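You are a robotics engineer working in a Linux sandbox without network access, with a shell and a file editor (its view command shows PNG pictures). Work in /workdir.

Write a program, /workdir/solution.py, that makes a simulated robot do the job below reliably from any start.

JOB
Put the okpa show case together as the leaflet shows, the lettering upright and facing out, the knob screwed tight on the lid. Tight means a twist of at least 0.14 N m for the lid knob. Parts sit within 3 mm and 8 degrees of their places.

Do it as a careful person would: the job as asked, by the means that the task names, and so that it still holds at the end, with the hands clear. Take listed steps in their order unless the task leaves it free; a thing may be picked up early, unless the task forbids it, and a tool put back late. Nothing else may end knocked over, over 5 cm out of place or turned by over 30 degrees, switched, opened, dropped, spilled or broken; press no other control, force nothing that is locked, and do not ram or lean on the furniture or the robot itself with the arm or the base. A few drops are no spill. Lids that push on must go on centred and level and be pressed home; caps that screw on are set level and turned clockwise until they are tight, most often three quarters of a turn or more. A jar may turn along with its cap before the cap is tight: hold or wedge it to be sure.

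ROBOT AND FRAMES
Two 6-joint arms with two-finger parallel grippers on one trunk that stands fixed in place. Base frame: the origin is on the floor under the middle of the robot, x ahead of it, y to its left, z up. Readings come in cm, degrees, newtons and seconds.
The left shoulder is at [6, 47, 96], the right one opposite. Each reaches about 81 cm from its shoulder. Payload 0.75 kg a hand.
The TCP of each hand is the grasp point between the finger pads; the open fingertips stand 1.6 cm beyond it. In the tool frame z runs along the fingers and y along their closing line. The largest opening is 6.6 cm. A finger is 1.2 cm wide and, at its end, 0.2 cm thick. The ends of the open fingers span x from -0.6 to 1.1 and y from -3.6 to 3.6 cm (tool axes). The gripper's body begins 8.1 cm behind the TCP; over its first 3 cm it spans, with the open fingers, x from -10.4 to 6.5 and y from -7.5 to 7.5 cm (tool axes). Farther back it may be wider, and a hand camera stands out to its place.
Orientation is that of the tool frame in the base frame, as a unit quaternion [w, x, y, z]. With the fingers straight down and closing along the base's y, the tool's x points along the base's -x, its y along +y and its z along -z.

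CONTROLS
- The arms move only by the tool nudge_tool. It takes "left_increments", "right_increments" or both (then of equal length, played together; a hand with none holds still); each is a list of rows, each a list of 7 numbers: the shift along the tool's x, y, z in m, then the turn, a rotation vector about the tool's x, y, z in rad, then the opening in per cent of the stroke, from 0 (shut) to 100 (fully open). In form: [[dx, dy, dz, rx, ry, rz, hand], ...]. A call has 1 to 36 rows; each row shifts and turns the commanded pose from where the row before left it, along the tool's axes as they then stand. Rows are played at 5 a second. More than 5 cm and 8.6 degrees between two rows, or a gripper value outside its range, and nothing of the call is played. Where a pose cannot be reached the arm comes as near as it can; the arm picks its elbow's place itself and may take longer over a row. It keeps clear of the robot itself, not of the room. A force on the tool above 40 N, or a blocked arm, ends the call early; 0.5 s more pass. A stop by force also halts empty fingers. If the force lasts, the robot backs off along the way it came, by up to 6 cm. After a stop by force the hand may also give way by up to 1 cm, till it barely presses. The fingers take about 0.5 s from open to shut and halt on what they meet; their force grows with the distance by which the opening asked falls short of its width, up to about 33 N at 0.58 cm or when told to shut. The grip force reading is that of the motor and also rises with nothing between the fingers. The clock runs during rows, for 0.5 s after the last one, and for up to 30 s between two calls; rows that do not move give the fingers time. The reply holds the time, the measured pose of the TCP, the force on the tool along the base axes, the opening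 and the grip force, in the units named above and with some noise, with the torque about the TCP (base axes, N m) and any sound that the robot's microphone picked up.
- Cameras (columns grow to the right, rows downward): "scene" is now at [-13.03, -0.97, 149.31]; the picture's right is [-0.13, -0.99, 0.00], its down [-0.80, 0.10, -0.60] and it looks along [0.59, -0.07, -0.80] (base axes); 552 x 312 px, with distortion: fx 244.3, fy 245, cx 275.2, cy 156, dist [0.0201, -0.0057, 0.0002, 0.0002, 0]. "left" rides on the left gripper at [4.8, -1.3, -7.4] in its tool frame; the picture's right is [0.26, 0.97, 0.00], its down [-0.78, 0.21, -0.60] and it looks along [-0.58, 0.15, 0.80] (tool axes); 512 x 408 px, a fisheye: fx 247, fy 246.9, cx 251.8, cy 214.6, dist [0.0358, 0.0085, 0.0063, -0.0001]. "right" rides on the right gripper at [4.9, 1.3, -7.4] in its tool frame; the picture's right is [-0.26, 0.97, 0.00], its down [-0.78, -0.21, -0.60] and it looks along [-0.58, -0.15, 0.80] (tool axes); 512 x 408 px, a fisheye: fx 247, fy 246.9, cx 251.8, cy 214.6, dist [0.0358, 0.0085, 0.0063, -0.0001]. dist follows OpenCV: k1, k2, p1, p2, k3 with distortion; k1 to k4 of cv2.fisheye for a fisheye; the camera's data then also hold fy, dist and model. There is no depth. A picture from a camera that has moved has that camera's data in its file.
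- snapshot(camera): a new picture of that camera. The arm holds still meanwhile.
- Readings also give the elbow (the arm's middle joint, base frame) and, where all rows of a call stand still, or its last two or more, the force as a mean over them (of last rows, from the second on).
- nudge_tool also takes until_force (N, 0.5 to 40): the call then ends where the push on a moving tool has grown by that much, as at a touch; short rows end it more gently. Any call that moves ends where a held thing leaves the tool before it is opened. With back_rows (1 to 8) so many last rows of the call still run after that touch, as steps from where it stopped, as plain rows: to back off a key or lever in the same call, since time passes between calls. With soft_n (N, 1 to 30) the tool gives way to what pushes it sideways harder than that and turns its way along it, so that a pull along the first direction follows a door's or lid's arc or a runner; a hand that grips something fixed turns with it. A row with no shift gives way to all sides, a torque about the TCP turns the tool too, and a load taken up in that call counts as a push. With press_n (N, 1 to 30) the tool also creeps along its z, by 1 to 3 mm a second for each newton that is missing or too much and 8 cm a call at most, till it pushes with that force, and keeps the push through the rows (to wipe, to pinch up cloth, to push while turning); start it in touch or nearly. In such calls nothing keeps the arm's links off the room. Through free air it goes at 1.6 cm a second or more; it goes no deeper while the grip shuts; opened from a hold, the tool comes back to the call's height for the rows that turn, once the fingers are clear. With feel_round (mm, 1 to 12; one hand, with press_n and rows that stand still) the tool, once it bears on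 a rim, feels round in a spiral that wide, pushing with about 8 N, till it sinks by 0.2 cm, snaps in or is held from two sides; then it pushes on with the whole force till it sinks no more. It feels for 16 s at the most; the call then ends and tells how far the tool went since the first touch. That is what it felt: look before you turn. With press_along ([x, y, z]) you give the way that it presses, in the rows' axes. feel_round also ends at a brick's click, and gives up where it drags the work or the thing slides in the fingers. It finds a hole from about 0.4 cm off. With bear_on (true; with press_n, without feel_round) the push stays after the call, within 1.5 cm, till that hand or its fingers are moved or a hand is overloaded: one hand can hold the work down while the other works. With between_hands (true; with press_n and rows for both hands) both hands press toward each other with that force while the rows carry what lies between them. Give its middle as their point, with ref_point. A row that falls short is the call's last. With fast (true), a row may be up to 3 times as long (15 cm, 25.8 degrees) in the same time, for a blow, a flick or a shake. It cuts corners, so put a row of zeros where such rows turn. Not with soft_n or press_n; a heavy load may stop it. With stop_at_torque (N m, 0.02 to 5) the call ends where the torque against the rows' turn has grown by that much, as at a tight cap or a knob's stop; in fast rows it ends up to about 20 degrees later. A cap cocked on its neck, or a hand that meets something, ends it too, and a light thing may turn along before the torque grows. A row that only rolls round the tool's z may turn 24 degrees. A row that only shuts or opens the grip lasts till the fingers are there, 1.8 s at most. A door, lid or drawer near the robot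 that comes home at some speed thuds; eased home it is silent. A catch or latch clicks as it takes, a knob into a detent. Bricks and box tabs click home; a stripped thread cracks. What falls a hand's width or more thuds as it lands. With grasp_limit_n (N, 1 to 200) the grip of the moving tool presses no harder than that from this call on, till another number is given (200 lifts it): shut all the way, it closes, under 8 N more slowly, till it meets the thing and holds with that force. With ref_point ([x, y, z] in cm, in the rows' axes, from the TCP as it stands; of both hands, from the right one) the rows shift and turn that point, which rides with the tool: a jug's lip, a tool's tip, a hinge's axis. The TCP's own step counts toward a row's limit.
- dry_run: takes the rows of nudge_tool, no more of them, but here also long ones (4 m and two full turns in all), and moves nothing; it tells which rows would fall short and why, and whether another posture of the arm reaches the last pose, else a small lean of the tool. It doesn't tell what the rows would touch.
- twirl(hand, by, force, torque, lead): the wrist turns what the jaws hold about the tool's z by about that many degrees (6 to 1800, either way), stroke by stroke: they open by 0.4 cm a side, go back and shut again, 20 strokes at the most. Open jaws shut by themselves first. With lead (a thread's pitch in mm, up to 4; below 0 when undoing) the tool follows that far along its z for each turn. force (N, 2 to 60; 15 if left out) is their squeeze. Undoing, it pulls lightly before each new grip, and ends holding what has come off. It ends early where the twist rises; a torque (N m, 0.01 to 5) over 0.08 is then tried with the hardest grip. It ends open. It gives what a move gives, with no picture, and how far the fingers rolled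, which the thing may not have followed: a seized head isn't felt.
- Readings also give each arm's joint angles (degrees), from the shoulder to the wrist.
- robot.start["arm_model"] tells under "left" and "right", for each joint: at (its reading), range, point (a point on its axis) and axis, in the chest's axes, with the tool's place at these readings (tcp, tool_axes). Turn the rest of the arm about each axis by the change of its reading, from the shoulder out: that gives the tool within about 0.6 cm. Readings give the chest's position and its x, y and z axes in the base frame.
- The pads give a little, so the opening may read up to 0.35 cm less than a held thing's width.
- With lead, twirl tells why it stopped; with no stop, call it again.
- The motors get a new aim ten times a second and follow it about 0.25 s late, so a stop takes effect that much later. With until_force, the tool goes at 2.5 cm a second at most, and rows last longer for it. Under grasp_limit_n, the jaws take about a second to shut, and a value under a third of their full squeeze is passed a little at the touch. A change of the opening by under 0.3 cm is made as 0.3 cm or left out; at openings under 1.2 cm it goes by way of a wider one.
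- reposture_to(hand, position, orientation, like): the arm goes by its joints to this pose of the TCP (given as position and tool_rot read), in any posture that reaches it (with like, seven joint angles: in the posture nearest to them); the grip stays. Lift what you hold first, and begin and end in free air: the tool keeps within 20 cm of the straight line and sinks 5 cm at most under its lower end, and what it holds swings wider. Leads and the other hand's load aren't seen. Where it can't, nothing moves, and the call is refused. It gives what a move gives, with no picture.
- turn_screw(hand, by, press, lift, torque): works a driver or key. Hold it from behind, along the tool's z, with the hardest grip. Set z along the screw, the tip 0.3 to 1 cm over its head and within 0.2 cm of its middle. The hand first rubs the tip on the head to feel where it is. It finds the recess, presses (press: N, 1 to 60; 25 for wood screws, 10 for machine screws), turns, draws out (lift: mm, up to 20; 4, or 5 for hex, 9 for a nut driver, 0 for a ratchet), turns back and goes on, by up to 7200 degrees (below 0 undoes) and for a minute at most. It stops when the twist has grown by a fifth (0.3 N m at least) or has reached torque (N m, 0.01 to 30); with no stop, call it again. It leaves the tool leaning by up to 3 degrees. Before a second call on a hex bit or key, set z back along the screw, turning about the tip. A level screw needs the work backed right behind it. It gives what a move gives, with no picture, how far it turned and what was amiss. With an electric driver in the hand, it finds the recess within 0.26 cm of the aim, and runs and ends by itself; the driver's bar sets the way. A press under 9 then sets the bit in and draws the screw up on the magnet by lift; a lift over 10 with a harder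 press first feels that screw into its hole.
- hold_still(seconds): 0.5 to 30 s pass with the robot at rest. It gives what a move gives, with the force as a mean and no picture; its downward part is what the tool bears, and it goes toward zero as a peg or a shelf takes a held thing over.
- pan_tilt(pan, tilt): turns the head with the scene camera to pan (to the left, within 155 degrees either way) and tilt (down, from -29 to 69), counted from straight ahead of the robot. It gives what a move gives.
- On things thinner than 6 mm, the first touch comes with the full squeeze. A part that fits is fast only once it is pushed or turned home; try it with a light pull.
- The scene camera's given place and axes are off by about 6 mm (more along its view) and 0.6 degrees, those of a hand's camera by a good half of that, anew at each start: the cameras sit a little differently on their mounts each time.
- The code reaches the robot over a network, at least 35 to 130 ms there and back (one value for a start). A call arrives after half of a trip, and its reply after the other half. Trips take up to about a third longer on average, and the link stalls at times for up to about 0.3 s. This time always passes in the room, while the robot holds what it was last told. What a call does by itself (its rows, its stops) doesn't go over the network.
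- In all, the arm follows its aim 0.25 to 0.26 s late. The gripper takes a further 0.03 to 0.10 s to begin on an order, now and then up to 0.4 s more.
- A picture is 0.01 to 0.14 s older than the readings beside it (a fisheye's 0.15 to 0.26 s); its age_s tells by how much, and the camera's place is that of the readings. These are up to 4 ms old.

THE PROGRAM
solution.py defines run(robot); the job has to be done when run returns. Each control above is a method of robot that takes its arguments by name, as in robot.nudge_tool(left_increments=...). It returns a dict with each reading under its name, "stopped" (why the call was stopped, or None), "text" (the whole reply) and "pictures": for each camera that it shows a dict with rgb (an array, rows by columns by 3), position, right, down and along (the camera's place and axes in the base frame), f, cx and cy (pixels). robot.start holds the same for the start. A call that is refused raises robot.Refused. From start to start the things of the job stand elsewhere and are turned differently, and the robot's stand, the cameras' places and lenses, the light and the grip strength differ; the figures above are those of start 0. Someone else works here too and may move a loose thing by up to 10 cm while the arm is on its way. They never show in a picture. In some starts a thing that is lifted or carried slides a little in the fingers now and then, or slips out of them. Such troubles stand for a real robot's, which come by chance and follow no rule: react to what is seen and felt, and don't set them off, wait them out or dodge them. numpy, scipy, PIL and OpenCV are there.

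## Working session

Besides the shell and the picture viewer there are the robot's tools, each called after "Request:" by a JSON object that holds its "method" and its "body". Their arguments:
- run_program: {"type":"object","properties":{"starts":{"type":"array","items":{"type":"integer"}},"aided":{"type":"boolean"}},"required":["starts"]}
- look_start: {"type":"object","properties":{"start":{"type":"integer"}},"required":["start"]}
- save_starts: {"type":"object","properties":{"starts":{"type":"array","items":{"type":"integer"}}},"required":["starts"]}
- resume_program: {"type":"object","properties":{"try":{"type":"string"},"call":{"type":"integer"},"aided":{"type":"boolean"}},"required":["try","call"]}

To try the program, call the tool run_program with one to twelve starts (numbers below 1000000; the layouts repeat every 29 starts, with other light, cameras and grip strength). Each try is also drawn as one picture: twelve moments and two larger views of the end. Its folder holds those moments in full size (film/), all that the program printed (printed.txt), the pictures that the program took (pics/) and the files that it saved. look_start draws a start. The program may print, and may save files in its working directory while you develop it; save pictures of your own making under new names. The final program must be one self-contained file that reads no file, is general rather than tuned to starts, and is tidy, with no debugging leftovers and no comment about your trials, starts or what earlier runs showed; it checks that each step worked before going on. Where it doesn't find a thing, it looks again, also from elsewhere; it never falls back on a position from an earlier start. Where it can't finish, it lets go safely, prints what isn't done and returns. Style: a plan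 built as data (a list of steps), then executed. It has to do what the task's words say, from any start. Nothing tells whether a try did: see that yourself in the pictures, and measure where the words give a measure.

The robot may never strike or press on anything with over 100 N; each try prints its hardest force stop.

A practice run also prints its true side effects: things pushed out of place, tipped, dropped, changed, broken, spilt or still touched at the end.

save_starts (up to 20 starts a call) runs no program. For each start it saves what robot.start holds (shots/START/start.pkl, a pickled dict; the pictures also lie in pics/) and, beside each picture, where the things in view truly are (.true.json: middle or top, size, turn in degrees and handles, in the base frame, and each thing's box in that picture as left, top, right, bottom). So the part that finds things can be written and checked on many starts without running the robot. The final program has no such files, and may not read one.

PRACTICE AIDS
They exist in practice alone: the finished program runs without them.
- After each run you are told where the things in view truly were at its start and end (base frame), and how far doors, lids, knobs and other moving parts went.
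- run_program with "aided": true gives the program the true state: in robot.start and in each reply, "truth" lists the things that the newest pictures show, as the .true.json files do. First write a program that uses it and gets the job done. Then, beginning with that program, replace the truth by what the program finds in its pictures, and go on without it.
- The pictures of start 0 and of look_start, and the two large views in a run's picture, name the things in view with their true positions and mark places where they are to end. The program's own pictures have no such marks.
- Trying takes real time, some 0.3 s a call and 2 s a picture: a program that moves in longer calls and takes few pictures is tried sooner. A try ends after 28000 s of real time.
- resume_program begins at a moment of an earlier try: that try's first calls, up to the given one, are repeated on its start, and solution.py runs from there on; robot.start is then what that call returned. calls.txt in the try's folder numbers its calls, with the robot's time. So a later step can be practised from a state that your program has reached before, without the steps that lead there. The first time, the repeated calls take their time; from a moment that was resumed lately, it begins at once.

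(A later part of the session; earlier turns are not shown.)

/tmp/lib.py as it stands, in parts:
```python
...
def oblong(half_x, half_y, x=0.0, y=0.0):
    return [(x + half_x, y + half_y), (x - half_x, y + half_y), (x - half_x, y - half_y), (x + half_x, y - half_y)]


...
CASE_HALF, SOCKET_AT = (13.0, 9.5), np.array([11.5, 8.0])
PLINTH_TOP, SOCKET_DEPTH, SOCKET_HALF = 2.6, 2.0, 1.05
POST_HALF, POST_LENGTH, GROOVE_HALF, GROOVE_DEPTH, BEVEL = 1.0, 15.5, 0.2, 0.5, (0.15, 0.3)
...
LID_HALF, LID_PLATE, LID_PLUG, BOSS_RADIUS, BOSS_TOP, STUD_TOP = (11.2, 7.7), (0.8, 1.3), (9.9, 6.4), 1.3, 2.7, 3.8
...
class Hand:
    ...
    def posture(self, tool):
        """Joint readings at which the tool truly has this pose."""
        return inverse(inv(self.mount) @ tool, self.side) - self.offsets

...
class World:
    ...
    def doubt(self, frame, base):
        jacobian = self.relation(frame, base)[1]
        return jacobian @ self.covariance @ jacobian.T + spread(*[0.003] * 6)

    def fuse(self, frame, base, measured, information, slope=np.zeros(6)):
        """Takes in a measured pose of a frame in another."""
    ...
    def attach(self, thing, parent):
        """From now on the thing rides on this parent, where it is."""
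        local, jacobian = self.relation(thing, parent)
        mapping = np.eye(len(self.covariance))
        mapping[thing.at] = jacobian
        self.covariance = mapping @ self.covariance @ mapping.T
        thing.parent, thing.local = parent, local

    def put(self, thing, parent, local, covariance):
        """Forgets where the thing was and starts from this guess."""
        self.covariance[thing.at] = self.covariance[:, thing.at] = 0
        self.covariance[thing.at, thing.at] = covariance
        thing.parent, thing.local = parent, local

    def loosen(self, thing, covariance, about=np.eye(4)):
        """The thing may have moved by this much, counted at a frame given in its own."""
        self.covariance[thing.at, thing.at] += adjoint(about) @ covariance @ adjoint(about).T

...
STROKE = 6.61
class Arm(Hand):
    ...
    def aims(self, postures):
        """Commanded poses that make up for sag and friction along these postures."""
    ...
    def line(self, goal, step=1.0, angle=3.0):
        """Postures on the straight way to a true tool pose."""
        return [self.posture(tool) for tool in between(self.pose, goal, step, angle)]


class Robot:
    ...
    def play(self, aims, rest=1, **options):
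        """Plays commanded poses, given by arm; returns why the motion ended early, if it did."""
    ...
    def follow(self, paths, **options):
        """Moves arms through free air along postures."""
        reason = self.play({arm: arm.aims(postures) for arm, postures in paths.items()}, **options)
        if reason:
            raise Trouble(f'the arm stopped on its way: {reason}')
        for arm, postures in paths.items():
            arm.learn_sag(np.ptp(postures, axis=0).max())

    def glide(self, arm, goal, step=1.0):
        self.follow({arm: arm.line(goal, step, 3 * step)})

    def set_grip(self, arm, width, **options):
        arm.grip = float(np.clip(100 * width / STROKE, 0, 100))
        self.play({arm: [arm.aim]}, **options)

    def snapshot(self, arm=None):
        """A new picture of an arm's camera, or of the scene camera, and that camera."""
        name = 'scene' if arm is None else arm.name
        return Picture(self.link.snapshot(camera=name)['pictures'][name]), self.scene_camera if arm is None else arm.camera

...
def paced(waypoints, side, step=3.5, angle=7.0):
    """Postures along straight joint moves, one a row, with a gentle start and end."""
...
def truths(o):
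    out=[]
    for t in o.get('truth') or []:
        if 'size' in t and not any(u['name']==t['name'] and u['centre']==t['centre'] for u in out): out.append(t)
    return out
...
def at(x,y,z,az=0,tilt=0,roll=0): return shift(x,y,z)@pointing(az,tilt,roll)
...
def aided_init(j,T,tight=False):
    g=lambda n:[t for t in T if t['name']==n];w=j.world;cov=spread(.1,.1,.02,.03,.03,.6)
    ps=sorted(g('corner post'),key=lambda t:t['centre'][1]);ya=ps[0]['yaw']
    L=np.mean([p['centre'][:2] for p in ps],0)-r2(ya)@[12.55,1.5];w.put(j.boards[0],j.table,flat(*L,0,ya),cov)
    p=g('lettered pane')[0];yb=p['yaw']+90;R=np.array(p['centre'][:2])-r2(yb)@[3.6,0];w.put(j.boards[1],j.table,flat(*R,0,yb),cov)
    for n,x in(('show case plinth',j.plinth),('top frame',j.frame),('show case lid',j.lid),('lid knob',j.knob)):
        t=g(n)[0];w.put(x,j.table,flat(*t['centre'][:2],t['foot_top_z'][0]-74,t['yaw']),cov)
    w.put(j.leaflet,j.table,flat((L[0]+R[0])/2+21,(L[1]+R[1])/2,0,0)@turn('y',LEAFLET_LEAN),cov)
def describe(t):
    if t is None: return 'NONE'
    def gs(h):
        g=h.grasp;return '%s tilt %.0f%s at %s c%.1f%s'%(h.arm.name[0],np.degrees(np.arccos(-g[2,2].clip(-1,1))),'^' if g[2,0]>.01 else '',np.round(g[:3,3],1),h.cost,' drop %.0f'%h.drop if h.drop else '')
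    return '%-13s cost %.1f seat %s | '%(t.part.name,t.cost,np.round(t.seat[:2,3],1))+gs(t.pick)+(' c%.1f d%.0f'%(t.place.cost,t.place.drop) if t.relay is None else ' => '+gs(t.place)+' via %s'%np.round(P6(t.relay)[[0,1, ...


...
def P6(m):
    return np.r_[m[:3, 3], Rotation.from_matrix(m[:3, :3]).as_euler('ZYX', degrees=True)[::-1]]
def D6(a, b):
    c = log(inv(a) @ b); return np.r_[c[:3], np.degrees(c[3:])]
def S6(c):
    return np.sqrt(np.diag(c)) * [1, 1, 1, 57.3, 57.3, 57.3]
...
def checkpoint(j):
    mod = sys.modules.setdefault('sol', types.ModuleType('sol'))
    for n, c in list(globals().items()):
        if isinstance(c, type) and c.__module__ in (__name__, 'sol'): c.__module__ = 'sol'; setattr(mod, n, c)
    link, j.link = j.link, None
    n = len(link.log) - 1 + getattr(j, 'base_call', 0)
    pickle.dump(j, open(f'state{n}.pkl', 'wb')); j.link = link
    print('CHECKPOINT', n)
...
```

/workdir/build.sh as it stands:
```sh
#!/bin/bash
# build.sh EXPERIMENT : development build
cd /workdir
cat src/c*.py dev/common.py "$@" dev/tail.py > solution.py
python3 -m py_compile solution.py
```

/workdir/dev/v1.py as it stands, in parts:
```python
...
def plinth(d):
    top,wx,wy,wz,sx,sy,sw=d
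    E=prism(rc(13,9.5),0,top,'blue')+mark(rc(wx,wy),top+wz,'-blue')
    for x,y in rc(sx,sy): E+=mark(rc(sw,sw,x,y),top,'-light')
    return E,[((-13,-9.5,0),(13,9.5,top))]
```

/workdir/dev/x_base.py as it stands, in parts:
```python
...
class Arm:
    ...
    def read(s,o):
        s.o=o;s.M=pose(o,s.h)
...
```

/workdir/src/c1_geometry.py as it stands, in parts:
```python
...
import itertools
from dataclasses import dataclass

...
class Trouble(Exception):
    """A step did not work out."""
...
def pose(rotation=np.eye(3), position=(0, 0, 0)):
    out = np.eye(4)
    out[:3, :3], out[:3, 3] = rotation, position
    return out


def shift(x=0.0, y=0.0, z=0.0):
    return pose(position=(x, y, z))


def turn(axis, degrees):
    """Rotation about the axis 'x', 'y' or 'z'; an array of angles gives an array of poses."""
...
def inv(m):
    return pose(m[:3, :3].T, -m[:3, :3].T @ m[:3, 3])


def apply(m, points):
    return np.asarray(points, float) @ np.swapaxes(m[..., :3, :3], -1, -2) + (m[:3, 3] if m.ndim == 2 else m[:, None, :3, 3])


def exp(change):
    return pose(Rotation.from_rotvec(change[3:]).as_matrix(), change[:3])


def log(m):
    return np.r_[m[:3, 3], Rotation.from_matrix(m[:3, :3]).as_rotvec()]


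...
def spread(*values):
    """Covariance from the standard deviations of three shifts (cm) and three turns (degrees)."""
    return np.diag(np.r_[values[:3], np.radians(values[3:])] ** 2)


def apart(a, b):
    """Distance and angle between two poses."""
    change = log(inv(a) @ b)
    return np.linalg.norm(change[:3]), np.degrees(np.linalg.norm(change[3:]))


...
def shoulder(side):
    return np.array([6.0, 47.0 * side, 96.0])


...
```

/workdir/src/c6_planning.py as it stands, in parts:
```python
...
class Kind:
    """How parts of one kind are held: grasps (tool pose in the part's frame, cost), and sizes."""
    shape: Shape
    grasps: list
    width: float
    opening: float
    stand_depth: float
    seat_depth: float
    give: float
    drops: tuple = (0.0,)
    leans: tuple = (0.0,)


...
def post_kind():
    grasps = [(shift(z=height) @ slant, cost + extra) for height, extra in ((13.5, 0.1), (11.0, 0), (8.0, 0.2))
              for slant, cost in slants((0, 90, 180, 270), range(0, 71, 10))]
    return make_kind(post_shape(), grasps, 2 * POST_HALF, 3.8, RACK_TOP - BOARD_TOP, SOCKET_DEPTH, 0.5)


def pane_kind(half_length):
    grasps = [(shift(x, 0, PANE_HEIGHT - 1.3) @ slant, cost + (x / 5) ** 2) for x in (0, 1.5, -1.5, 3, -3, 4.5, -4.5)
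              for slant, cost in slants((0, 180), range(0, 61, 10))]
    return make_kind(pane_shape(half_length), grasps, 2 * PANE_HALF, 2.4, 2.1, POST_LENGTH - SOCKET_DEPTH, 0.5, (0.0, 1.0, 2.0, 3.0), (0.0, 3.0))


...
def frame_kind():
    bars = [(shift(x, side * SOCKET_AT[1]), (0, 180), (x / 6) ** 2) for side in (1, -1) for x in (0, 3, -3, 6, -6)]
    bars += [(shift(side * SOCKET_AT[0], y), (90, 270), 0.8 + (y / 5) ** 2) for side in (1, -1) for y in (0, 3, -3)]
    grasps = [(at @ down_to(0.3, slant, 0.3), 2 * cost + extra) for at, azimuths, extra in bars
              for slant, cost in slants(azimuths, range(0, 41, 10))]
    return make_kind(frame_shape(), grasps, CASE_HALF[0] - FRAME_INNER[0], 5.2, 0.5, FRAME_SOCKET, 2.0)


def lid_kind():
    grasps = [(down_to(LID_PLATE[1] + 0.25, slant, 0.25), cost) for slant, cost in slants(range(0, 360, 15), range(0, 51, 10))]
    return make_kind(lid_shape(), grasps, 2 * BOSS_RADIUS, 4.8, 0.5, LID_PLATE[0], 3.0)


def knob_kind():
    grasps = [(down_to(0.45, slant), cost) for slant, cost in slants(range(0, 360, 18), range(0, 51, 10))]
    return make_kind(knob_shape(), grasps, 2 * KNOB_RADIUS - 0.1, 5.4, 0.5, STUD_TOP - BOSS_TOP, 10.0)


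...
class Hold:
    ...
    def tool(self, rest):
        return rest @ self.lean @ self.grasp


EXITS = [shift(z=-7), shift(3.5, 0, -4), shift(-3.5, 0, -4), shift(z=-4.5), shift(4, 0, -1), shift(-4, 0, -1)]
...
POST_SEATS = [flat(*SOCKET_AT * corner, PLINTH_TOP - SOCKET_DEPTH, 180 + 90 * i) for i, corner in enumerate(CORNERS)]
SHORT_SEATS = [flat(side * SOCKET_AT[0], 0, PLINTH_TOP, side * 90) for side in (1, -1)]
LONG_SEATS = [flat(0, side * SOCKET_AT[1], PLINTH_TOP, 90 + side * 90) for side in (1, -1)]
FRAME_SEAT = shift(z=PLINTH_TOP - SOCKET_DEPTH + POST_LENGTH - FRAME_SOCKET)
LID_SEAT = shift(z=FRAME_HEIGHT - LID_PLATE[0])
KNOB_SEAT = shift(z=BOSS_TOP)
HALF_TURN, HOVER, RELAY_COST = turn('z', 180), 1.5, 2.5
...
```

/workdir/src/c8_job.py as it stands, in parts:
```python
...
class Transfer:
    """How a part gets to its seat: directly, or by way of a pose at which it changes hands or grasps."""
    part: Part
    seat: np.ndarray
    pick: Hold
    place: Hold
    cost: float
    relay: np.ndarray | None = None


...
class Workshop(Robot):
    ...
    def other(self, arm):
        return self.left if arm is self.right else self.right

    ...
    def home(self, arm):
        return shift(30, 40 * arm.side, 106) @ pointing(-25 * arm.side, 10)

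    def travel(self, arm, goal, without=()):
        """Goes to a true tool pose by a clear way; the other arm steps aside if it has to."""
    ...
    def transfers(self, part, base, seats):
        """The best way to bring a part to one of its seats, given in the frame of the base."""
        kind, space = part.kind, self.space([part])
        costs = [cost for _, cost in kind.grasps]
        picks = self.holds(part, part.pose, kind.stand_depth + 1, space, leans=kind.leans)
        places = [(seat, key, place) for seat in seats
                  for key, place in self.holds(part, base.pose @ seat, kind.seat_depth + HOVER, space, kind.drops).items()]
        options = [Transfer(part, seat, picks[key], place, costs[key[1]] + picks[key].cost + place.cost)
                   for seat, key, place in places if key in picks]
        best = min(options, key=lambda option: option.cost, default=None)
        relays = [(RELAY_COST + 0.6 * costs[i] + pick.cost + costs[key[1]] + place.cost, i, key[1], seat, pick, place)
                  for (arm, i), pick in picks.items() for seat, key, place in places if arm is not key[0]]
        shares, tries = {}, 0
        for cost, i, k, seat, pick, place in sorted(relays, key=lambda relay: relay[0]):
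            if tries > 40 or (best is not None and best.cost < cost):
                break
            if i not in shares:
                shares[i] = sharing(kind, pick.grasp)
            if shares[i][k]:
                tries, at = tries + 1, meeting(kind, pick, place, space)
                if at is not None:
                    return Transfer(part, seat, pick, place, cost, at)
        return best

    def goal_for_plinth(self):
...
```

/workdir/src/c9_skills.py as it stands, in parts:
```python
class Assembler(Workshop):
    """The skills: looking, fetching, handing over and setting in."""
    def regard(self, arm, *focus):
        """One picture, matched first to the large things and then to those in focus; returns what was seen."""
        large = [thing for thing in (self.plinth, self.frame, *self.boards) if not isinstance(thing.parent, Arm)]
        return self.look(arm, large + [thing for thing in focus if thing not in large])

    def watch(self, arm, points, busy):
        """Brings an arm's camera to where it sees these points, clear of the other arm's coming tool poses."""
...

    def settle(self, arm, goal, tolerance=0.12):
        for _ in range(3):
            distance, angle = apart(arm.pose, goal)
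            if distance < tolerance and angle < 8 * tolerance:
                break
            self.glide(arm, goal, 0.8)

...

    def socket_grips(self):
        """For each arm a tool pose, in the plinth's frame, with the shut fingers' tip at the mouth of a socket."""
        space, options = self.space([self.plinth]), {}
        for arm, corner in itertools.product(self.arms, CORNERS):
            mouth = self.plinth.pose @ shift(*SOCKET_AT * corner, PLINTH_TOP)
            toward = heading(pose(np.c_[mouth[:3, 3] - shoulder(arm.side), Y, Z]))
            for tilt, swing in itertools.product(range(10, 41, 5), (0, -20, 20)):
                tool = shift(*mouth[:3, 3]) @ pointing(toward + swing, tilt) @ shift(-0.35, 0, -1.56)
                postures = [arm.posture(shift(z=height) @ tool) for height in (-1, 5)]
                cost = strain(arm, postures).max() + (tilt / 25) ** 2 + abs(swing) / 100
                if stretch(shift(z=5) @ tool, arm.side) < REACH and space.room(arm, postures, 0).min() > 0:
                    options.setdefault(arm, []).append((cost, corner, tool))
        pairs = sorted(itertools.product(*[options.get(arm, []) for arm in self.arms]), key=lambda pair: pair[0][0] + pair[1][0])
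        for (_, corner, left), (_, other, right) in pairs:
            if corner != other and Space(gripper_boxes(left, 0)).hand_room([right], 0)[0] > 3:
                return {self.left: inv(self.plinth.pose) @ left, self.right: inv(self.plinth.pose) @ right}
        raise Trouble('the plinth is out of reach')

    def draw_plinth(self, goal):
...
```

```bash
cd /workdir; python3 - <<'E'
def sub(f,a,b,n=1):
    s=open(f).read();assert a in s,(f,a);open(f,'w').write(s.replace(a,b) if n==0 else s.replace(a,b,n))
J='src/c8_job.py'
sub(J,"    part: Part\n    seat:","    part: Part\n    base: Thing\n    seat:")
sub(J,"Transfer(part, seat,","Transfer(part, base, seat,",0)
P='src/c6_planning.py'
sub(P,"    give: float\n","    give: float\n    feet: list\n")
sub(P,"SOCKET_DEPTH, 0.5)","SOCKET_DEPTH, 0.5, oblong(0.8, 0.8))")
sub(P,"POST_LENGTH - SOCKET_DEPTH, 0.5, (0.0","POST_LENGTH - SOCKET_DEPTH, 0.5,\n                     oblong(half_length, 0), (0.0")
sub(P,"FRAME_SOCKET, 2.0)","FRAME_SOCKET, 2.0, oblong(*SOCKET_AT))")
sub(P,"LID_PLATE[0], 3.0)","LID_PLATE[0], 3.0, oblong(*LID_PLUG))")
sub(P,"STUD_TOP - BOSS_TOP, 10.0)","STUD_TOP - BOSS_TOP, 10.0, [(0, 0)])")
s=open('src/c9_skills.py').read();a=s.index('    def settle(');b=s.index('    def socket_grips')
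s=s[:a]+'''    def settle(self, arm, goal, tolerance):
        for _ in range(4):
            distance, angle = apart(arm.pose, goal)
            if distance < tolerance and angle < 6 * tolerance:
                break
            self.glide(arm, goal, 0.8)

    def holding(self, arm, part):
        return abs(arm.opening - part.kind.width + 0.08) < min(0.35, part.kind.width / 2)

    def grab(self, part, way):
        """Goes to a part, looking as it nears, and shuts the fingers on it."""
        arm, kind = way.arm, part.kind
        arm.grip = 100 * kind.opening / STROKE
        self.travel(arm, way.tool(part.pose) @ way.exit)
        self.regard(arm, part)
        self.glide(arm, way.tool(part.pose) @ exp(0.4 * log(way.exit)))
        self.regard(arm, part)
        self.settle(arm, way.tool(part.pose), 0.2)
        print('  at grasp', D6(way.tool(part.pose), arm.pose), S6(self.world.doubt(arm, part)))  # DEV
        self.set_grip(arm, 0)
        if not self.holding(arm, part):
            raise Trouble(f'the fingers shut to {arm.opening:.2f} cm on the {part.name}')
        self.world.attach(part, arm)
        self.world.loosen(part, spread(0.04, 0.5, 0.04, 3, 0.7, 3), inv(part.local))
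        self.world.fuse(arm, part, way.grasp, np.diag([0, 0.03 ** -2, 0, 1, 0, 1] * np.r_[1, 1, 1, [np.radians(kind.give) ** -2] * 3]))
        arm.held = part

    def recheck(self, arm, *others):
        """Makes sure that the part is still in hand, and measures anew how it sits there."""
        part = arm.held
        if not self.holding(arm, part):
            raise Trouble(f'the {part.name} has slipped out')
        before = part.local  # DEV
        self.world.loosen(part, spread(0.1, 0.01, 0.15, part.kind.give, 1.5, 0.3), inv(part.local))
        for viewer in (arm, *others):
            self.regard(viewer, *self.guides(part), part)
        print('  in hand moved', D6(inv(before), inv(part.local)), S6(self.world.doubt(arm, part)), arm.opening)  # DEV

    def guides(self, part):
        """The parts that are already built in and that this one meets."""
        meets = self.posts if part in self.panes + [self.frame] else [self.lid] if part is self.knob else []
        return [other for other in meets if other.seat is not None]

    def fetch(self, part, way):
        self.grab(part, way)
        self.glide(way.arm, way.arm.pose @ inv(way.grasp) @ shift(z=part.kind.stand_depth + 1) @ way.grasp, 0.5)
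        self.recheck(way.arm)

    def release(self, arm, width, way):
        self.set_grip(arm, width)
        arm.held = None
        self.glide(arm, arm.pose @ way)

    def hand_over(self, move):
        giver = move.pick.arm
        self.travel(giver, move.relay @ inv(move.part.local))
        self.recheck(giver)
        self.grab(move.part, replace(move.place, exit=EXITS[0]))
        self.release(giver, move.part.kind.opening, EXITS[0])
        self.recheck(move.place.arm, giver)

    def target(self, move):
        """The pose of the seat, shifted to where the tops of the posts that guide the part truly stand."""
        seat = move.base.pose @ move.seat
        feet, errors = apply(seat, np.c_[move.part.kind.feet, np.zeros(len(move.part.kind.feet))]), []
        for post in self.guides(move.part):
            top, due = (apply(at, [0, 0, POST_LENGTH]) for at in (post.pose, post.parent.pose @ post.seat))
            if post in self.posts and np.linalg.norm((feet - due)[:, :2], axis=1).min() < 2:
                errors.append((top - due) * [1, 1, 0])
        return shift(*np.mean(errors, 0)) @ seat if errors else seat

    def tool_for(self, move, height):
        return shift(z=height) @ self.target(move) @ inv(move.part.local)

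    def misfit(self, move):
        """How far the part's feet are beside their places, and how high the highest is above its own."""
        feet = np.c_[move.part.kind.feet, np.zeros(len(move.part.kind.feet))]
        errors = apply(inv(self.target(move)) @ move.part.pose, feet) - feet
        return np.abs(errors[:, :2]).max(), errors[:, 2].max()

    def press(self, arm, goal, step=0.4, **options):
        return self.play({arm: arm.aims(arm.line(goal, step, 2))}, **options)

    def insert(self, move):
        """Holds the part over its seat and dips it, again and again if it lands on the rim; then pushes it home."""
        part, arm, depth = move.part, move.place.arm, move.part.kind.seat_depth
        helper = self.other(arm)
        self.travel(arm, self.tool_for(move, depth + HOVER))
        sights = [(x, y, z) for x, y in part.kind.feet for z in (depth, depth + 2.5)]
        self.watch(helper, apply(self.target(move), sights), [self.tool_for(move, height) @ way for height in (0, depth / 2, depth)
                                                               for way in (np.eye(4), move.place.exit)])
        self.recheck(arm, helper)
        for attempt in range(10):
            self.glide(arm, self.tool_for(move, depth + 0.7), 0.4)
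            self.recheck(arm, helper)
            for _ in range(5):
                self.glide(arm, self.tool_for(move, depth + 0.35), 0.3)
                print('   line', D6(self.target(move), part.pose))  # DEV
                if self.misfit(move)[0] < 0.13:
                    break
            self.press(arm, self.tool_for(move, depth - 1), 0.35)
            print('  dip', attempt, D6(self.target(move), part.pose), '%.2f' % (self.misfit(move)[1] - depth), arm.force)  # DEV
            if self.misfit(move)[1] < depth - 0.45:
                break
        else:
            raise Trouble(f'the {part.name} does not go in')
        for height in [height for height in (11, 8, 4.5, 1.5) if move.place.drop < height < depth - 1.5] + [move.place.drop - 0.9]:
            self.press(arm, self.tool_for(move, height), 0.6)
            print('  down', height, D6(self.target(move), part.pose), arm.force)  # DEV

    def let_go(self, move):
        part, arm = move.part, move.place.arm
        self.press(arm, arm.pose)
        self.release(arm, part.kind.opening, move.place.exit)
        part.seat = move.seat
        self.world.put(part, move.base, move.seat, spread(0.1, 0.1, 0.3, 1, 1, 1))
        self.world.loosen(self.plinth, spread(0.15, 0.15, 0, 0, 0, 0.5))
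        self.regard(self.other(arm), part)
        self.regard(arm, part)
        print('  left', D6(move.seat, part.local), S6(self.world.doubt(part, move.base)))  # DEV

    def fit(self, parts, base, seats):
        """Brings the handiest of these parts to the handiest of these seats."""
        moves = [move for move in (self.transfers(part, base, seats) for part in parts if part.seat is None) if move]
        if not moves:
            raise Trouble(f'no way to bring the {parts[0].name} to its place')
        move = min(moves, key=lambda option: option.cost)
        print(describe(move))  # DEV
        self.fetch(move.part, move.pick)
        if move.relay is not None:
            self.hand_over(move)
        self.insert(move)
        self.let_go(move)
        return move

'''+s[b:]
open('src/c9_skills.py','w').write(s)
sub('src/c1_geometry.py','import dataclass','import dataclass, replace')
E
cat > dev/e2.py <<'E'
def tr(link,part):
    T=[u for u in truths(link.last) if part.name.split()[-1] in u['name'] and 'board' not in u['name']]
    T=sorted(T,key=lambda u:np.linalg.norm(np.array(u['centre'][:2])-part.pose[:2,3]))[:1]
    return [{k:v for k,v in u.items() if k not in('box','size')} for u in T]
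def main(link):
    j=Assembler(link);L,R=j.arms;w=j.world
    for a in j.arms: j.follow({a:paced([a.joints,a.posture(at(a.pose[0,3],a.pose[1,3],106)),a.posture(j.home(a))],a.side)})
    o=link.snapshot(camera='scene');aided_init(j,truths(o));j.regard(None)
    for a in j.arms:
        j.regard(a);j.travel(a,at(38,22*a.side,100,-35*a.side,15));j.regard(a)
    g=j.goal_for_plinth();j.draw_plinth(g);print('plinth',P6(g),P6(j.plinth.pose));checkpoint(j)
    far=lambda seats,side:sorted(seats,key=lambda s:-np.linalg.norm((g@s)[:3,3]-shoulder(side)))
    def do(*a):
        m=j.fit(*a);print('  truth',tr(link,m.part),P6(m.part.pose));checkpoint(j)
    for seat in far(POST_SEATS,1): do(j.posts,j.plinth,[seat])
    for p,seat in zip(j.short_panes,far(SHORT_SEATS,-1)): do([p],j.plinth,[seat,seat@HALF_TURN])
    o,f=far(LONG_SEATS,-1)
    do([j.plain],j.plinth,[o,o@HALF_TURN]);do([j.lettered],j.plinth,[f])
    do([j.frame],j.plinth,[FRAME_SEAT,FRAME_SEAT@HALF_TURN])
    do([j.lid],j.frame,[LID_SEAT,LID_SEAT@HALF_TURN])
    do([j.knob],j.lid,[KNOB_SEAT@turn('z',a) for a in range(0,360,72)])
E
./build.sh dev/e2.py
```

```text
(no output)
```

Request:
{"method": "run_program", "body": {"starts": [2,1,13,12], "aided": true}}

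```text
start 2: the program ran to its end; ended at 656 s after 377 calls; force stops 0; side effects: none; picture: runs/011_start2/film.png
truly, at the start (base frame, cm): show case plinth middle [37.9, 4.2, 75.3], turned 85.0 degrees; corner post middle [56.8, 45.1, 82.6], turned 91.0 degrees; corner post middle [56.9, 39.1, 82.6], turned -89.0 degrees; corner post middle [57.1, 33.1, 82.6], turned -179.0 degrees; corner post middle [57.2, 27.1, 82.6], turned 1.0 degrees; top frame middle [39.0, 34.1, 75.8], turned -89.0 degrees; lettered pane middle [46.1, -25.5, 81.2], turned -90.0 degrees; short pane middle [49.8, -25.5, 81.2], turned -90.0 degrees; short pane middle [53.5, -25.5, 81.2], turned -90.0 degrees; long plain pane middle [57.2, -25.5, 81.2], turned -90.0 degrees; show case lid middle [34.7, -25.5, 76.8], turned -90.0 degrees; lid knob middle [52.9, 31.9, 76.1], turned -90.0 degrees; pane board middle [42.5, -25.5, 75.5], turned -90.0 degrees; yellow t-shirt middle [60.0, 64.4, 77.5], its own corners (two of the hem, then the upper outer ends) [[59.5, 56.4, 74.2], [57.7, 63.9, 74.1], [69.8, 66.1, 74.1], [52.7, 58.4, 74.3]], the middle of its top edge [65.2, 73.6, 74.2], 17% lying open
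truly, at the end (base frame, cm): show case plinth middle [36.0, 5.4, 75.3], turned 88.0 degrees; corner post middle [43.6, -6.4, 82.3], turned 88.0 degrees; corner post middle [27.6, -5.8, 82.3], turned -2.0 degrees; corner post middle [28.4, 17.2, 82.3], turned -92.0 degrees; corner post middle [44.4, 16.6, 82.3], turned 178.0 degrees; top frame middle [36.1, 5.5, 90.2], turned 88.0 degrees; lettered pane middle [35.3, 5.8, 76.8], turned -92.0 degrees; short pane middle [36.5, 16.9, 82.9], turned -2.0 degrees; short pane middle [35.6, -6.1, 82.9], turned -2.0 degrees; long plain pane middle [44.1, 5.1, 82.9], turned -92.0 degrees; show case lid middle [36.0, 5.5, 92.3], turned 88.0 degrees; lid knob middle [32.9, 3.4, 93.3], turned 137.0 degrees; pane board middle [42.0, -25.6, 75.5], turned -91.0 degrees; show case leaflet middle [72.5, 3.4, 87.3], turned -89.0 degrees; post board middle [44.5, 34.3, 75.3], turned -89.0 degrees
3 -0.2 ] [-1.6  1.5 14.7]
  left [ 0.28  0.05  0.42  0.05 -0.26 -0.33] [0.03 0.03 0.01 0.08 0.05 0.19]
  truth [{'name': 'top frame', 'centre': [36.1, 5.5, 90.2], 'yaw': 88.0, 'tilt': 0, 'foot_top_z': [89.3, 91.1]}] [36.18  5.74 89.55  0.04 -0.21 87.61]
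CHECKPOINT 325
lid           cost 0.3 seat [0. 0.] | r tilt 20 at [-0.2  0.   3.3] c0.0 c0.0 d0
  at grasp [-0.07  0.16  0.05  0.23 -0.05  0.07] [0.1  0.11 0.07 0.16 0.16 0.36]
  in hand moved [ 0.01 -0.    0.07  0.47 -0.13 -0.18] [0.11 0.03 0.05 0.31 0.17 0.26] 2.49
  in hand moved [ 0.04  0.   -0.02  0.05 -0.09 -0.02] [0.05 0.03 0.05 0.15 0.09 0.23] 2.49
  in hand moved [ 0.01  0.    0.    0.02 -0.03 -0.03] [0.04 0.03 0.05 0.15 0.09 0.23] 2.49
   line [ 0.18 -0.14  1.26 -0.16 -0.34  0.28]
   line [0.   0.   1.11 0.1  0.29 0.13]
  dip 0 [-0.07  0.12  0.06  0.31  0.21  0.24] -0.67 [ 2.8  4.7 -0.1]
  down -0.9 [ 0.24 -0.    0.06 -0.45 -1.02  0.13] [1.2 1.8 8.5]
   see 352 right camera post board 0.00 0 False
  left [-0.04  0.26  0.2  -1.8  -0.54 -0.37] [0.04 0.02 0.02 0.1  0.1  0.16]
  truth [{'name': 'show case lid', 'centre': [36.0, 5.5, 92.3], 'yaw': 88.0, 'tilt': 0, 'foot_top_z': [90.4, 94.2]}] [36.02  5.77 90.73 -1.75 -0.71 87.71]
CHECKPOINT 352
knob          cost 0.3 seat [0. 0.] | l tilt 0 at [-0. -0.  2.] c0.3 c0.0 d0
   see 356 left camera knob 0.44 36 False
  at grasp [ 0.04 -0.09 -0.06 -0.1  -0.04 -0.01] [0.08 0.05 0.08 0.12 0.18 0.66]
  in hand moved [ 0.03 -0.04 -0.27  1.17  4.21 -0.35] [0.03 0.02 0.05 0.57 0.56 0.72] 3.28
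   see 365 right camera plinth 0.09 7 False
   see 365 right camera post board 0.33 5 False
  in hand moved [-0.06  0.01  0.07 -1.73  1.4  -0.07] [0.03 0.01 0.05 0.59 0.47 0.57] 3.28
   see 368 right camera plinth 0.13 9 False
   see 368 right camera post board 0.20 3 False
  in hand moved [-0.03 -0.    0.01  0.23  0.49 -0.02] [0.03 0.01 0.05 0.52 0.47 0.5 ] 3.28
   line [ 0.14 -0.05  1.42  0.17 -0.08 -0.51]
   line [-0.04  0.06  1.38  0.27 -0.17 -0.39]
  dip 0 [-0.13 -0.09  0.64 -0.44  0.48  0.06] -0.46 [ 0.5 -1.4  9.9]
  down -0.9 [-0.23 -0.17  0.62 -1.13  1.42 -0.05] [-1.6  1.7 15.3]
   see 376 right camera plinth 0.15 10 False
   see 376 right camera post board 0.20 3 False
   see 376 right camera knob 0.30 14 False
   see 377 left camera knob 0.10 4 False
  left [0. 0. 0. 0. 0. 0.] [0.1 0.1 0.3 1.  1.  1. ]
  truth [{'name': 'lid knob', 'centre': [32.9, 3.4, 93.3], 'yaw': 137.0, 'tilt': 90, 'foot_top_z': [91.7, 94.9]}] [36.    5.66 93.41 -1.9  -0.72 88.16]
CHECKPOINT 377

start 1: the program ran to its end; ended at 617 s after 346 calls; force stops 0; side effects: none; picture: runs/011_start1/film.png
truly, at the start (base frame, cm): show case plinth middle [39.5, -6.9, 75.3], turned -180.0 degrees; corner post middle [55.3, 31.5, 82.6], turned 85.0 degrees; corner post middle [54.8, 25.5, 82.6], turned -95.0 degrees; corner post middle [54.2, 19.6, 82.6], turned 175.0 degrees; corner post middle [53.7, 13.6, 82.6], turned -5.0 degrees; top frame middle [36.4, 22.7, 75.8], turned -95.0 degrees; lettered pane middle [46.3, -36.5, 81.2], turned -93.0 degrees; short pane middle [50.0, -36.7, 81.2], turned -93.0 degrees; short pane middle [53.7, -36.9, 81.2], turned -93.0 degrees; long plain pane middle [57.4, -37.0, 81.2], turned -93.0 degrees; show case lid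 middle [35.0, -35.9, 76.8], turned -93.0 degrees; lid knob middle [36.4, 22.2, 76.1], turned 85.0 degrees; post board middle [41.9, 22.2, 75.3], turned -95.0 degrees; pane board middle [42.8, -36.3, 75.5], turned -93.0 degrees; show case leaflet middle [76.4, 2.2, 87.3], turned -75.0 degrees
truly, at the end (base frame, cm): show case plinth middle [37.1, -6.9, 75.3], turned 180.0 degrees; corner post middle [25.6, 1.2, 82.3], turned -90.0 degrees; corner post middle [48.6, -14.9, 82.3], turned 90.0 degrees; corner post middle [25.6, -14.8, 82.3], turned 0.0 degrees; top frame middle [37.2, -6.9, 90.2], turned -180.0 degrees; lettered pane middle [37.1, -14.8, 82.9], turned 0.0 degrees; short pane middle [48.6, -7.0, 82.9], turned 90.0 degrees; short pane middle [25.6, -6.9, 82.9], turned 90.0 degrees; show case lid middle [37.1, -6.9, 92.3], turned -180.0 degrees; lid knob middle [37.1, -6.9, 94.7], turned 37.0 degrees; pane board middle [42.8, -36.3, 75.5], turned -93.0 degrees; post board middle [41.9, 22.2, 75.3], turned -95.0 degrees
 -0.06  0.04 -0.12] [0.09 0.03 0.04 0.24 0.19 0.28] 2.5
   see 300 left camera lid 0.41 38 False
  in hand moved [-0.01 -0.   -0.01  0.07  0.04 -0.01] [0.09 0.03 0.04 0.22 0.21 0.26] 2.5
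  in hand moved [-0.04 -0.01  0.01 -0.12  0.06 -0.03] [0.06 0.02 0.04 0.19 0.13 0.26] 2.5
   line [-0.02  0.01  1.27  0.04 -0.04  0.29]
  dip 0 [ 0.01 -0.04  0.   -0.21  0.03  0.39] -0.77 [1.6 2.1 7.2]
  down -0.9 [-0.05 -0.11  0.01 -0.66  0.37  0.31] [ 1.2  0.2 11.6]
  left [-0.02 -0.    0.13 -0.54 -0.06 -0.21] [0.04 0.02 0.02 0.18 0.18 0.21]
  truth [{'name': 'show case lid', 'centre': [37.1, -6.9, 92.3], 'yaw': -180.0, 'tilt': 0, 'foot_top_z': [90.4, 94.2]}] [ 37.1   -6.9   90.28  -0.58  -0.   179.71]
CHECKPOINT 311
knob          cost 1.0 seat [0. 0.] | l tilt 30 at [-0.1  0.3  2.2] c0.4 c0.0 d0
   see 315 left camera knob 0.36 36 False
  at grasp [ 0.04 -0.05 -0.06  0.07 -0.15 -0.33] [0.11 0.1  0.08 0.33 0.14 0.62]
  in hand moved [ 0.34 -0.03 -0.09 -3.46 -1.76  1.23] [0.04 0.02 0.05 0.71 0.42 1.11] 3.16
   see 323 left camera knob 0.41 41 False
   see 324 right camera plinth 0.25 7 False
  in hand moved [-0.14  0.01  0.07  0.08 -0.19 -0.23] [0.07 0.02 0.05 1.12 0.92 0.89] 3.16
   see 326 left camera knob 0.37 38 False
   see 327 right camera plinth 0.21 6 False
  in hand moved [-0.06  0.    0.01  0.67 -0.44 -0.17] [0.07 0.02 0.05 1.16 0.92 0.8 ] 3.16
   line [-0.08  0.15  1.06  0.52 -0.18 -0.18]
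   line [ 0.07 -0.02  1.52  0.11  0.07  0.08]
  dip 0 [-0.06 -0.29  1.13 -1.24 -0.05 -0.14] 0.03 [ 0.5 -0.8  8. ]
   see 332 left camera knob 0.41 42 False
   see 333 right camera plinth 0.27 8 False
  in hand moved [ 0.12 -0.    0.15  0.18  0.76 -0.07] [0.07 0.03 0.05 1.17 0.93 0.79] 3.16
   line [ 0.03  0.    1.72 -0.13 -0.08  0.02]
  dip 1 [ 0.04 -0.35  1.14 -1.42  0.15  0.01] 0.04 [-0.1 -1.3 11.2]
   see 337 left camera knob 0.38 38 False
   see 338 right camera plinth 0.30 9 False
  in hand moved [ 0.04  0.   -0.15  1.64  1.33  0.12] [0.07 0.03 0.05 1.16 1.   0.81] 3.16
   line [ 0.    0.01  1.41  0.16 -0.01  0.23]
  dip 2 [ 0.03 -0.13  0.47 -0.65  0.19  0.1 ] -0.63 [-0.7  1.2  7.4]
  down -0.9 [ 0.   -0.37  0.47 -1.67 -0.03 -0.16] [-1.2 -0.4 11.5]
   see 345 right camera plinth 0.27 8 False
   see 346 left camera knob 0.38 25 False
  left [ 0.05 -0.    0.46 -0.91  0.53  0.27] [0.06 0.07 0.02 0.59 0.65 0.91]
  truth [{'name': 'lid knob', 'centre': [37.1, -6.9, 94.7], 'yaw': 37.0, 'tilt': 0, 'foot_top_z': [93.5, 95.9]}] [37.1  -6.95 93.37 -0.79  0.41 36.52]
CHECKPOINT 346

start 13: the program ran to its end; ended at 605 s after 333 calls; force stops 0; side effects: none; picture: runs/011_start13/film.png
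truly, at the start (base frame, cm): show case plinth middle [47.4, 4.2, 75.3], turned 81.0 degrees; corner post middle [54.3, 46.0, 82.6], turned 90.0 degrees; corner post middle [54.4, 40.0, 82.6], turned -90.0 degrees; corner post middle [54.4, 34.0, 82.6], turned -180.0 degrees; corner post middle [54.4, 28.0, 82.6], turned 0.0 degrees; top frame middle [36.4, 35.4, 75.8], turned -90.0 degrees; lettered pane middle [46.7, -30.8, 81.2], turned -96.0 degrees; short pane middle [50.4, -31.2, 81.2], turned -96.0 degrees; short pane middle [54.1, -31.6, 81.2], turned -96.0 degrees; long plain pane middle [57.7, -31.9, 81.2], turned -96.0 degrees; show case lid middle [35.3, -29.7, 76.8], turned -96.0 degrees; lid knob middle [36.4, 34.9, 76.1], turned 90.0 degrees; pane board middle [43.1, -30.5, 75.5], turned -96.0 degrees
truly, at the end (base frame, cm): show case plinth middle [35.4, 5.1, 75.3], turned 90.0 degrees; corner post middle [27.4, -6.4, 82.3], turned 0.0 degrees; corner post middle [27.5, 16.6, 82.3], turned -90.0 degrees; top frame middle [35.5, 5.0, 90.2], turned 90.0 degrees; lettered pane middle [27.4, 5.1, 82.9], turned -90.0 degrees; short pane middle [35.5, 16.6, 82.9], turned 0.0 degrees; show case lid middle [35.4, 5.1, 92.3], turned 90.0 degrees; lid knob middle [35.4, 5.1, 94.7], turned -124.0 degrees; pane board middle [43.1, -30.5, 75.5], turned -96.0 degrees; post board middle [41.9, 35.4, 75.3], turned -90.0 degrees
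 0.35 45 False
   see 290 left camera post board 0.42 10 False
  in hand moved [ 0.03  0.   -0.02  0.04 -0.08 -0.  ] [0.07 0.03 0.07 0.2  0.13 0.28] 2.5
   see 293 left camera plinth 0.39 50 False
   see 293 left camera post board 0.35 8 False
  in hand moved [-0.   -0.    0.01 -0.05 -0.05  0.07] [0.06 0.03 0.07 0.19 0.13 0.28] 2.5
   line [-0.11 -0.07  1.23 -0.06  0.13 -0.22]
   line [-0.02  0.08  0.97 -0.16  0.06 -0.12]
  dip 0 [ 0.01  0.02  0.22 -0.1  -0.35  0.08] -0.51 [ 0.1  1.3 -0.4]
  down -0.9 [ 0.25 -0.06  0.08 -0.23 -1.02 -0.1 ] [1.9 1.7 7.5]
   see 301 left camera plinth 0.34 44 False
   see 301 left camera post board 0.36 9 False
  left [ 0.01  0.02  0.05  0.47 -0.13  0.27] [0.04 0.02 0.01 0.11 0.09 0.18]
  truth [{'name': 'show case lid', 'centre': [35.4, 5.1, 92.3], 'yaw': 90.0, 'tilt': 0, 'foot_top_z': [90.4, 94.2]}] [35.6   5.16 90.24  0.46 -0.05 89.73]
CHECKPOINT 302
knob          cost 0.4 seat [0. 0.] | l tilt 10 at [ 0.1 -0.1  2.1] c0.3 c0.0 d0
   see 305 left camera top frame 1.00 9 False
   see 307 left camera knob 0.43 36 False
  at grasp [-0.06  0.04  0.01  0.06 -0.05  0.24] [0.11 0.08 0.07 0.18 0.15 0.68]
   see 311 left camera knob 0.37 41 False
  in hand moved [-0.01  0.   -0.    0.01 -0.01  0.06] [ 0.12  0.03  0.17 10.41  1.66  2.95] 3.3
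   see 316 right camera plinth 0.43 6 False
   see 316 right camera knob 0.27 10 False
  in hand moved [ 0.07 -0.05 -0.31  0.27  3.68 -1.56] [0.04 0.02 0.05 0.69 0.77 0.94] 3.3
   see 319 right camera plinth 0.40 6 False
   see 319 right camera knob 0.24 9 False
  in hand moved [ 0.01 -0.01 -0.01 -0.56 -0.21 -0.01] [0.03 0.02 0.05 0.53 0.64 0.69] 3.3
   line [-0.03  0.02  1.57  0.08 -0.3  -0.15]
  dip 0 [ 0.07  0.19  0.84  0.9  -0.27 -0.16] -0.26 [ 0.1 -0.7 12.1]
   see 324 right camera plinth 0.29 5 False
   see 324 right camera knob 0.33 13 False
  in hand moved [ 0.01 -0.01 -0.   -0.15 -0.15 -0.06] [0.03 0.01 0.05 0.49 0.63 0.62] 3.3
   line [ 0.18  0.09  1.7   0.2   0.05 -0.05]
   line [-0.04  0.1   1.45  0.18 -0.12  0.05]
  dip 1 [-0.13  0.11  0.39  0.36  0.03 -0.06] -0.71 [ 0.9 -0.3  1.1]
  down -0.9 [-0.05  0.26  0.09  1.07 -0.16  0.02] [ 0.8  0.5 13.5]
   see 332 right camera plinth 0.25 5 False
   see 333 left camera knob 0.42 24 False
  left [ 0.02 -0.03  0.43  0.02 -0.21 -0.02] [0.08 0.03 0.02 0.66 0.54 0.95]
  truth [{'name': 'lid knob', 'centre': [35.4, 5.1, 94.7], 'yaw': -124.0, 'tilt': 0, 'foot_top_z': [93.5, 95.9]}] [  35.54    5.19   93.4    -0.33   -0.46 -126.03]
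CHECKPOINT 333

start 12: the program ran to its end; ended at 94 s after 50 calls; force stops 0; side effects: none; picture: runs/011_start12/film.png
truly, at the start (base frame, cm): show case plinth middle [41.9, -12.6, 75.3], turned -98.0 degrees; corner post middle [54.9, 30.6, 82.6], turned 92.0 degrees; corner post middle [55.0, 24.6, 82.6], turned -88.0 degrees; corner post middle [55.2, 18.6, 82.6], turned -178.0 degrees; corner post middle [55.4, 12.6, 82.6], turned 2.0 degrees; top frame middle [37.2, 19.6, 75.8], turned -88.0 degrees; lettered pane middle [46.0, -44.5, 81.2], turned -94.0 degrees; short pane middle [49.7, -44.7, 81.2], turned -94.0 degrees; short pane middle [53.4, -44.9, 81.2], turned -94.0 degrees; long plain pane middle [57.1, -45.2, 81.2], turned -94.0 degrees; show case lid middle [34.6, -43.8, 76.8], turned -94.0 degrees; lid knob middle [58.6, 6.6, 76.1], turned 2.0 degrees; yellow t-shirt middle [60.0, 49.4, 77.5], its own corners (two of the hem, then the upper outer ends) [[59.5, 41.3, 74.2], [57.7, 48.9, 74.1], [69.8, 51.0, 74.1], [52.7, 43.3, 74.3]], the middle of its top edge [65.3, 58.6, 74.2], 17% lying open; pane board middle [42.4, -44.2, 75.5], turned -94.0 degrees
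truly, at the end (base frame, cm): show case plinth middle [35.6, -9.2, 75.3], turned -87.0 degrees; corner post middle [54.9, 30.6, 82.6], turned 92.0 degrees; corner post middle [55.0, 24.6, 82.6], turned -88.0 degrees; corner post middle [55.2, 18.6, 82.6], turned -178.0 degrees; corner post middle [27.3, -4.7, 77.6], turned -178.0 degrees; top frame middle [37.2, 19.6, 75.8], turned -88.0 degrees; lettered pane middle [46.0, -44.5, 81.2], turned -94.0 degrees; short pane middle [49.7, -44.7, 81.2], turned -94.0 degrees; short pane middle [53.4, -44.9, 81.2], turned -94.0 degrees; long plain pane middle [57.1, -45.2, 81.2], turned -94.0 degrees; show case lid middle [34.6, -43.8, 76.8], turned -94.0 degrees; lid knob middle [58.6, 6.6, 76.1], turned 2.0 degrees; post board middle [42.7, 19.8, 75.3], turned -88.0 degrees; pane board middle [42.4, -44.2, 75.5], turned -94.0 degrees
   see 7 left camera post board 0.19 14 False
   see 7 left camera pane board 1.00 9 False
   see 12 left camera post board 0.34 22 False
   see 14 left camera post board 0.32 19 False
plinth [ 34.54  -9.    74.11   0.     0.   -86.12] [ 35.72  -9.19  74.29  -0.02   0.03 -87.19]
CHECKPOINT 26
post          cost 5.0 seat [11.5  8. ] | l tilt 70 at [0. 0. 8.] c0.4 => r tilt 10 at [ 0.   0.  13.5] c0.0 via [  30.   -9. -120.]
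  at grasp [ 0.07 -0.02 -0.01 -0.05  0.31 -0.39] [0.15 0.25 0.19 0.5  0.38 0.42]
  in hand moved [-0.05  0.   -0.11  0.65  0.69 -0.46] [0.11 0.03 0.14 0.36 0.43 0.26] 1.93
   see 37 left camera pane board 0.30 11 False
  in hand moved [-0.01 -0.    0.02 -0.   -0.19  0.16] [0.11 0.03 0.14 0.34 0.43 0.26] 1.93
  at grasp [-0.13  0.06 -0.06  0.09 -0.29  0.09] [0.18 0.18 0.21 0.17 0.3  0.39]
  in hand moved [ 0.02 -0.01 -0.03 -0.18 -0.2  -0.27] [0.17 0.03 0.2  0.15 0.24 0.33] 1.93
  !! 50 nudge_tool stopped in row 11 (right hand): the held thing left the tool; the commanded pose is now the measured one ['heard: thud', 'stopped in row 11 (right hand): the held thing left the tool; the commanded pose is now the measured one']
Traceback (most recent call last):
  File "solution.py", line 1455, in run
    try: main(LINK)
         ~~~~^^^^^^
  File "solution.py", line 1412, in main
    for seat in far(POST_SEATS,1): do(j.posts,j.plinth,[seat])
                                   ~~^^^^^^^^^^^^^^^^^^^^^^^^^
  File "solution.py", line 1411, in do
    m=j.fit(*a);print('  truth',tr(link,m.part),P6(m.part.pose));checkpoint(j)
  File "solution.py", line 1317, in fit
    self.insert(move)
    ~~~~~~~~~~~^^^^^^
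  File "solution.py", line 1273, in insert
    self.travel(arm, self.tool_for(move, depth + HOVER))
    ~~~~~~~~~~~^^^^^^^^^^^^^^^^^^^^^^^^^^^^^^^^^^^^^^^^^
  File "solution.py", line 1099, in travel
    self.follow({arm: [q for leg in zip(waypoints, waypoints[1:]) for q in paced(leg, arm.side, 2.5 if arm.held else 3.5)]})
    ~~~~~~~~~~~^^^^^^^^^^^^^^^^^^^^^^^^^^^^^^^^^^^^^^^^^^^^^^^^^^^^^^^^^^^^^^^^^^^^^^^^^^^^^^^^^^^^^^^^^^^^^^^^^^^^^^^^^^^^^
  File "solution.py", line 715, in follow
    raise Trouble(f'the arm stopped on its way: {reason}')
sol.Trouble: the arm stopped on its way: stopped in row 11 (right hand): the held thing left the tool; the commanded pose is now the measured one
```

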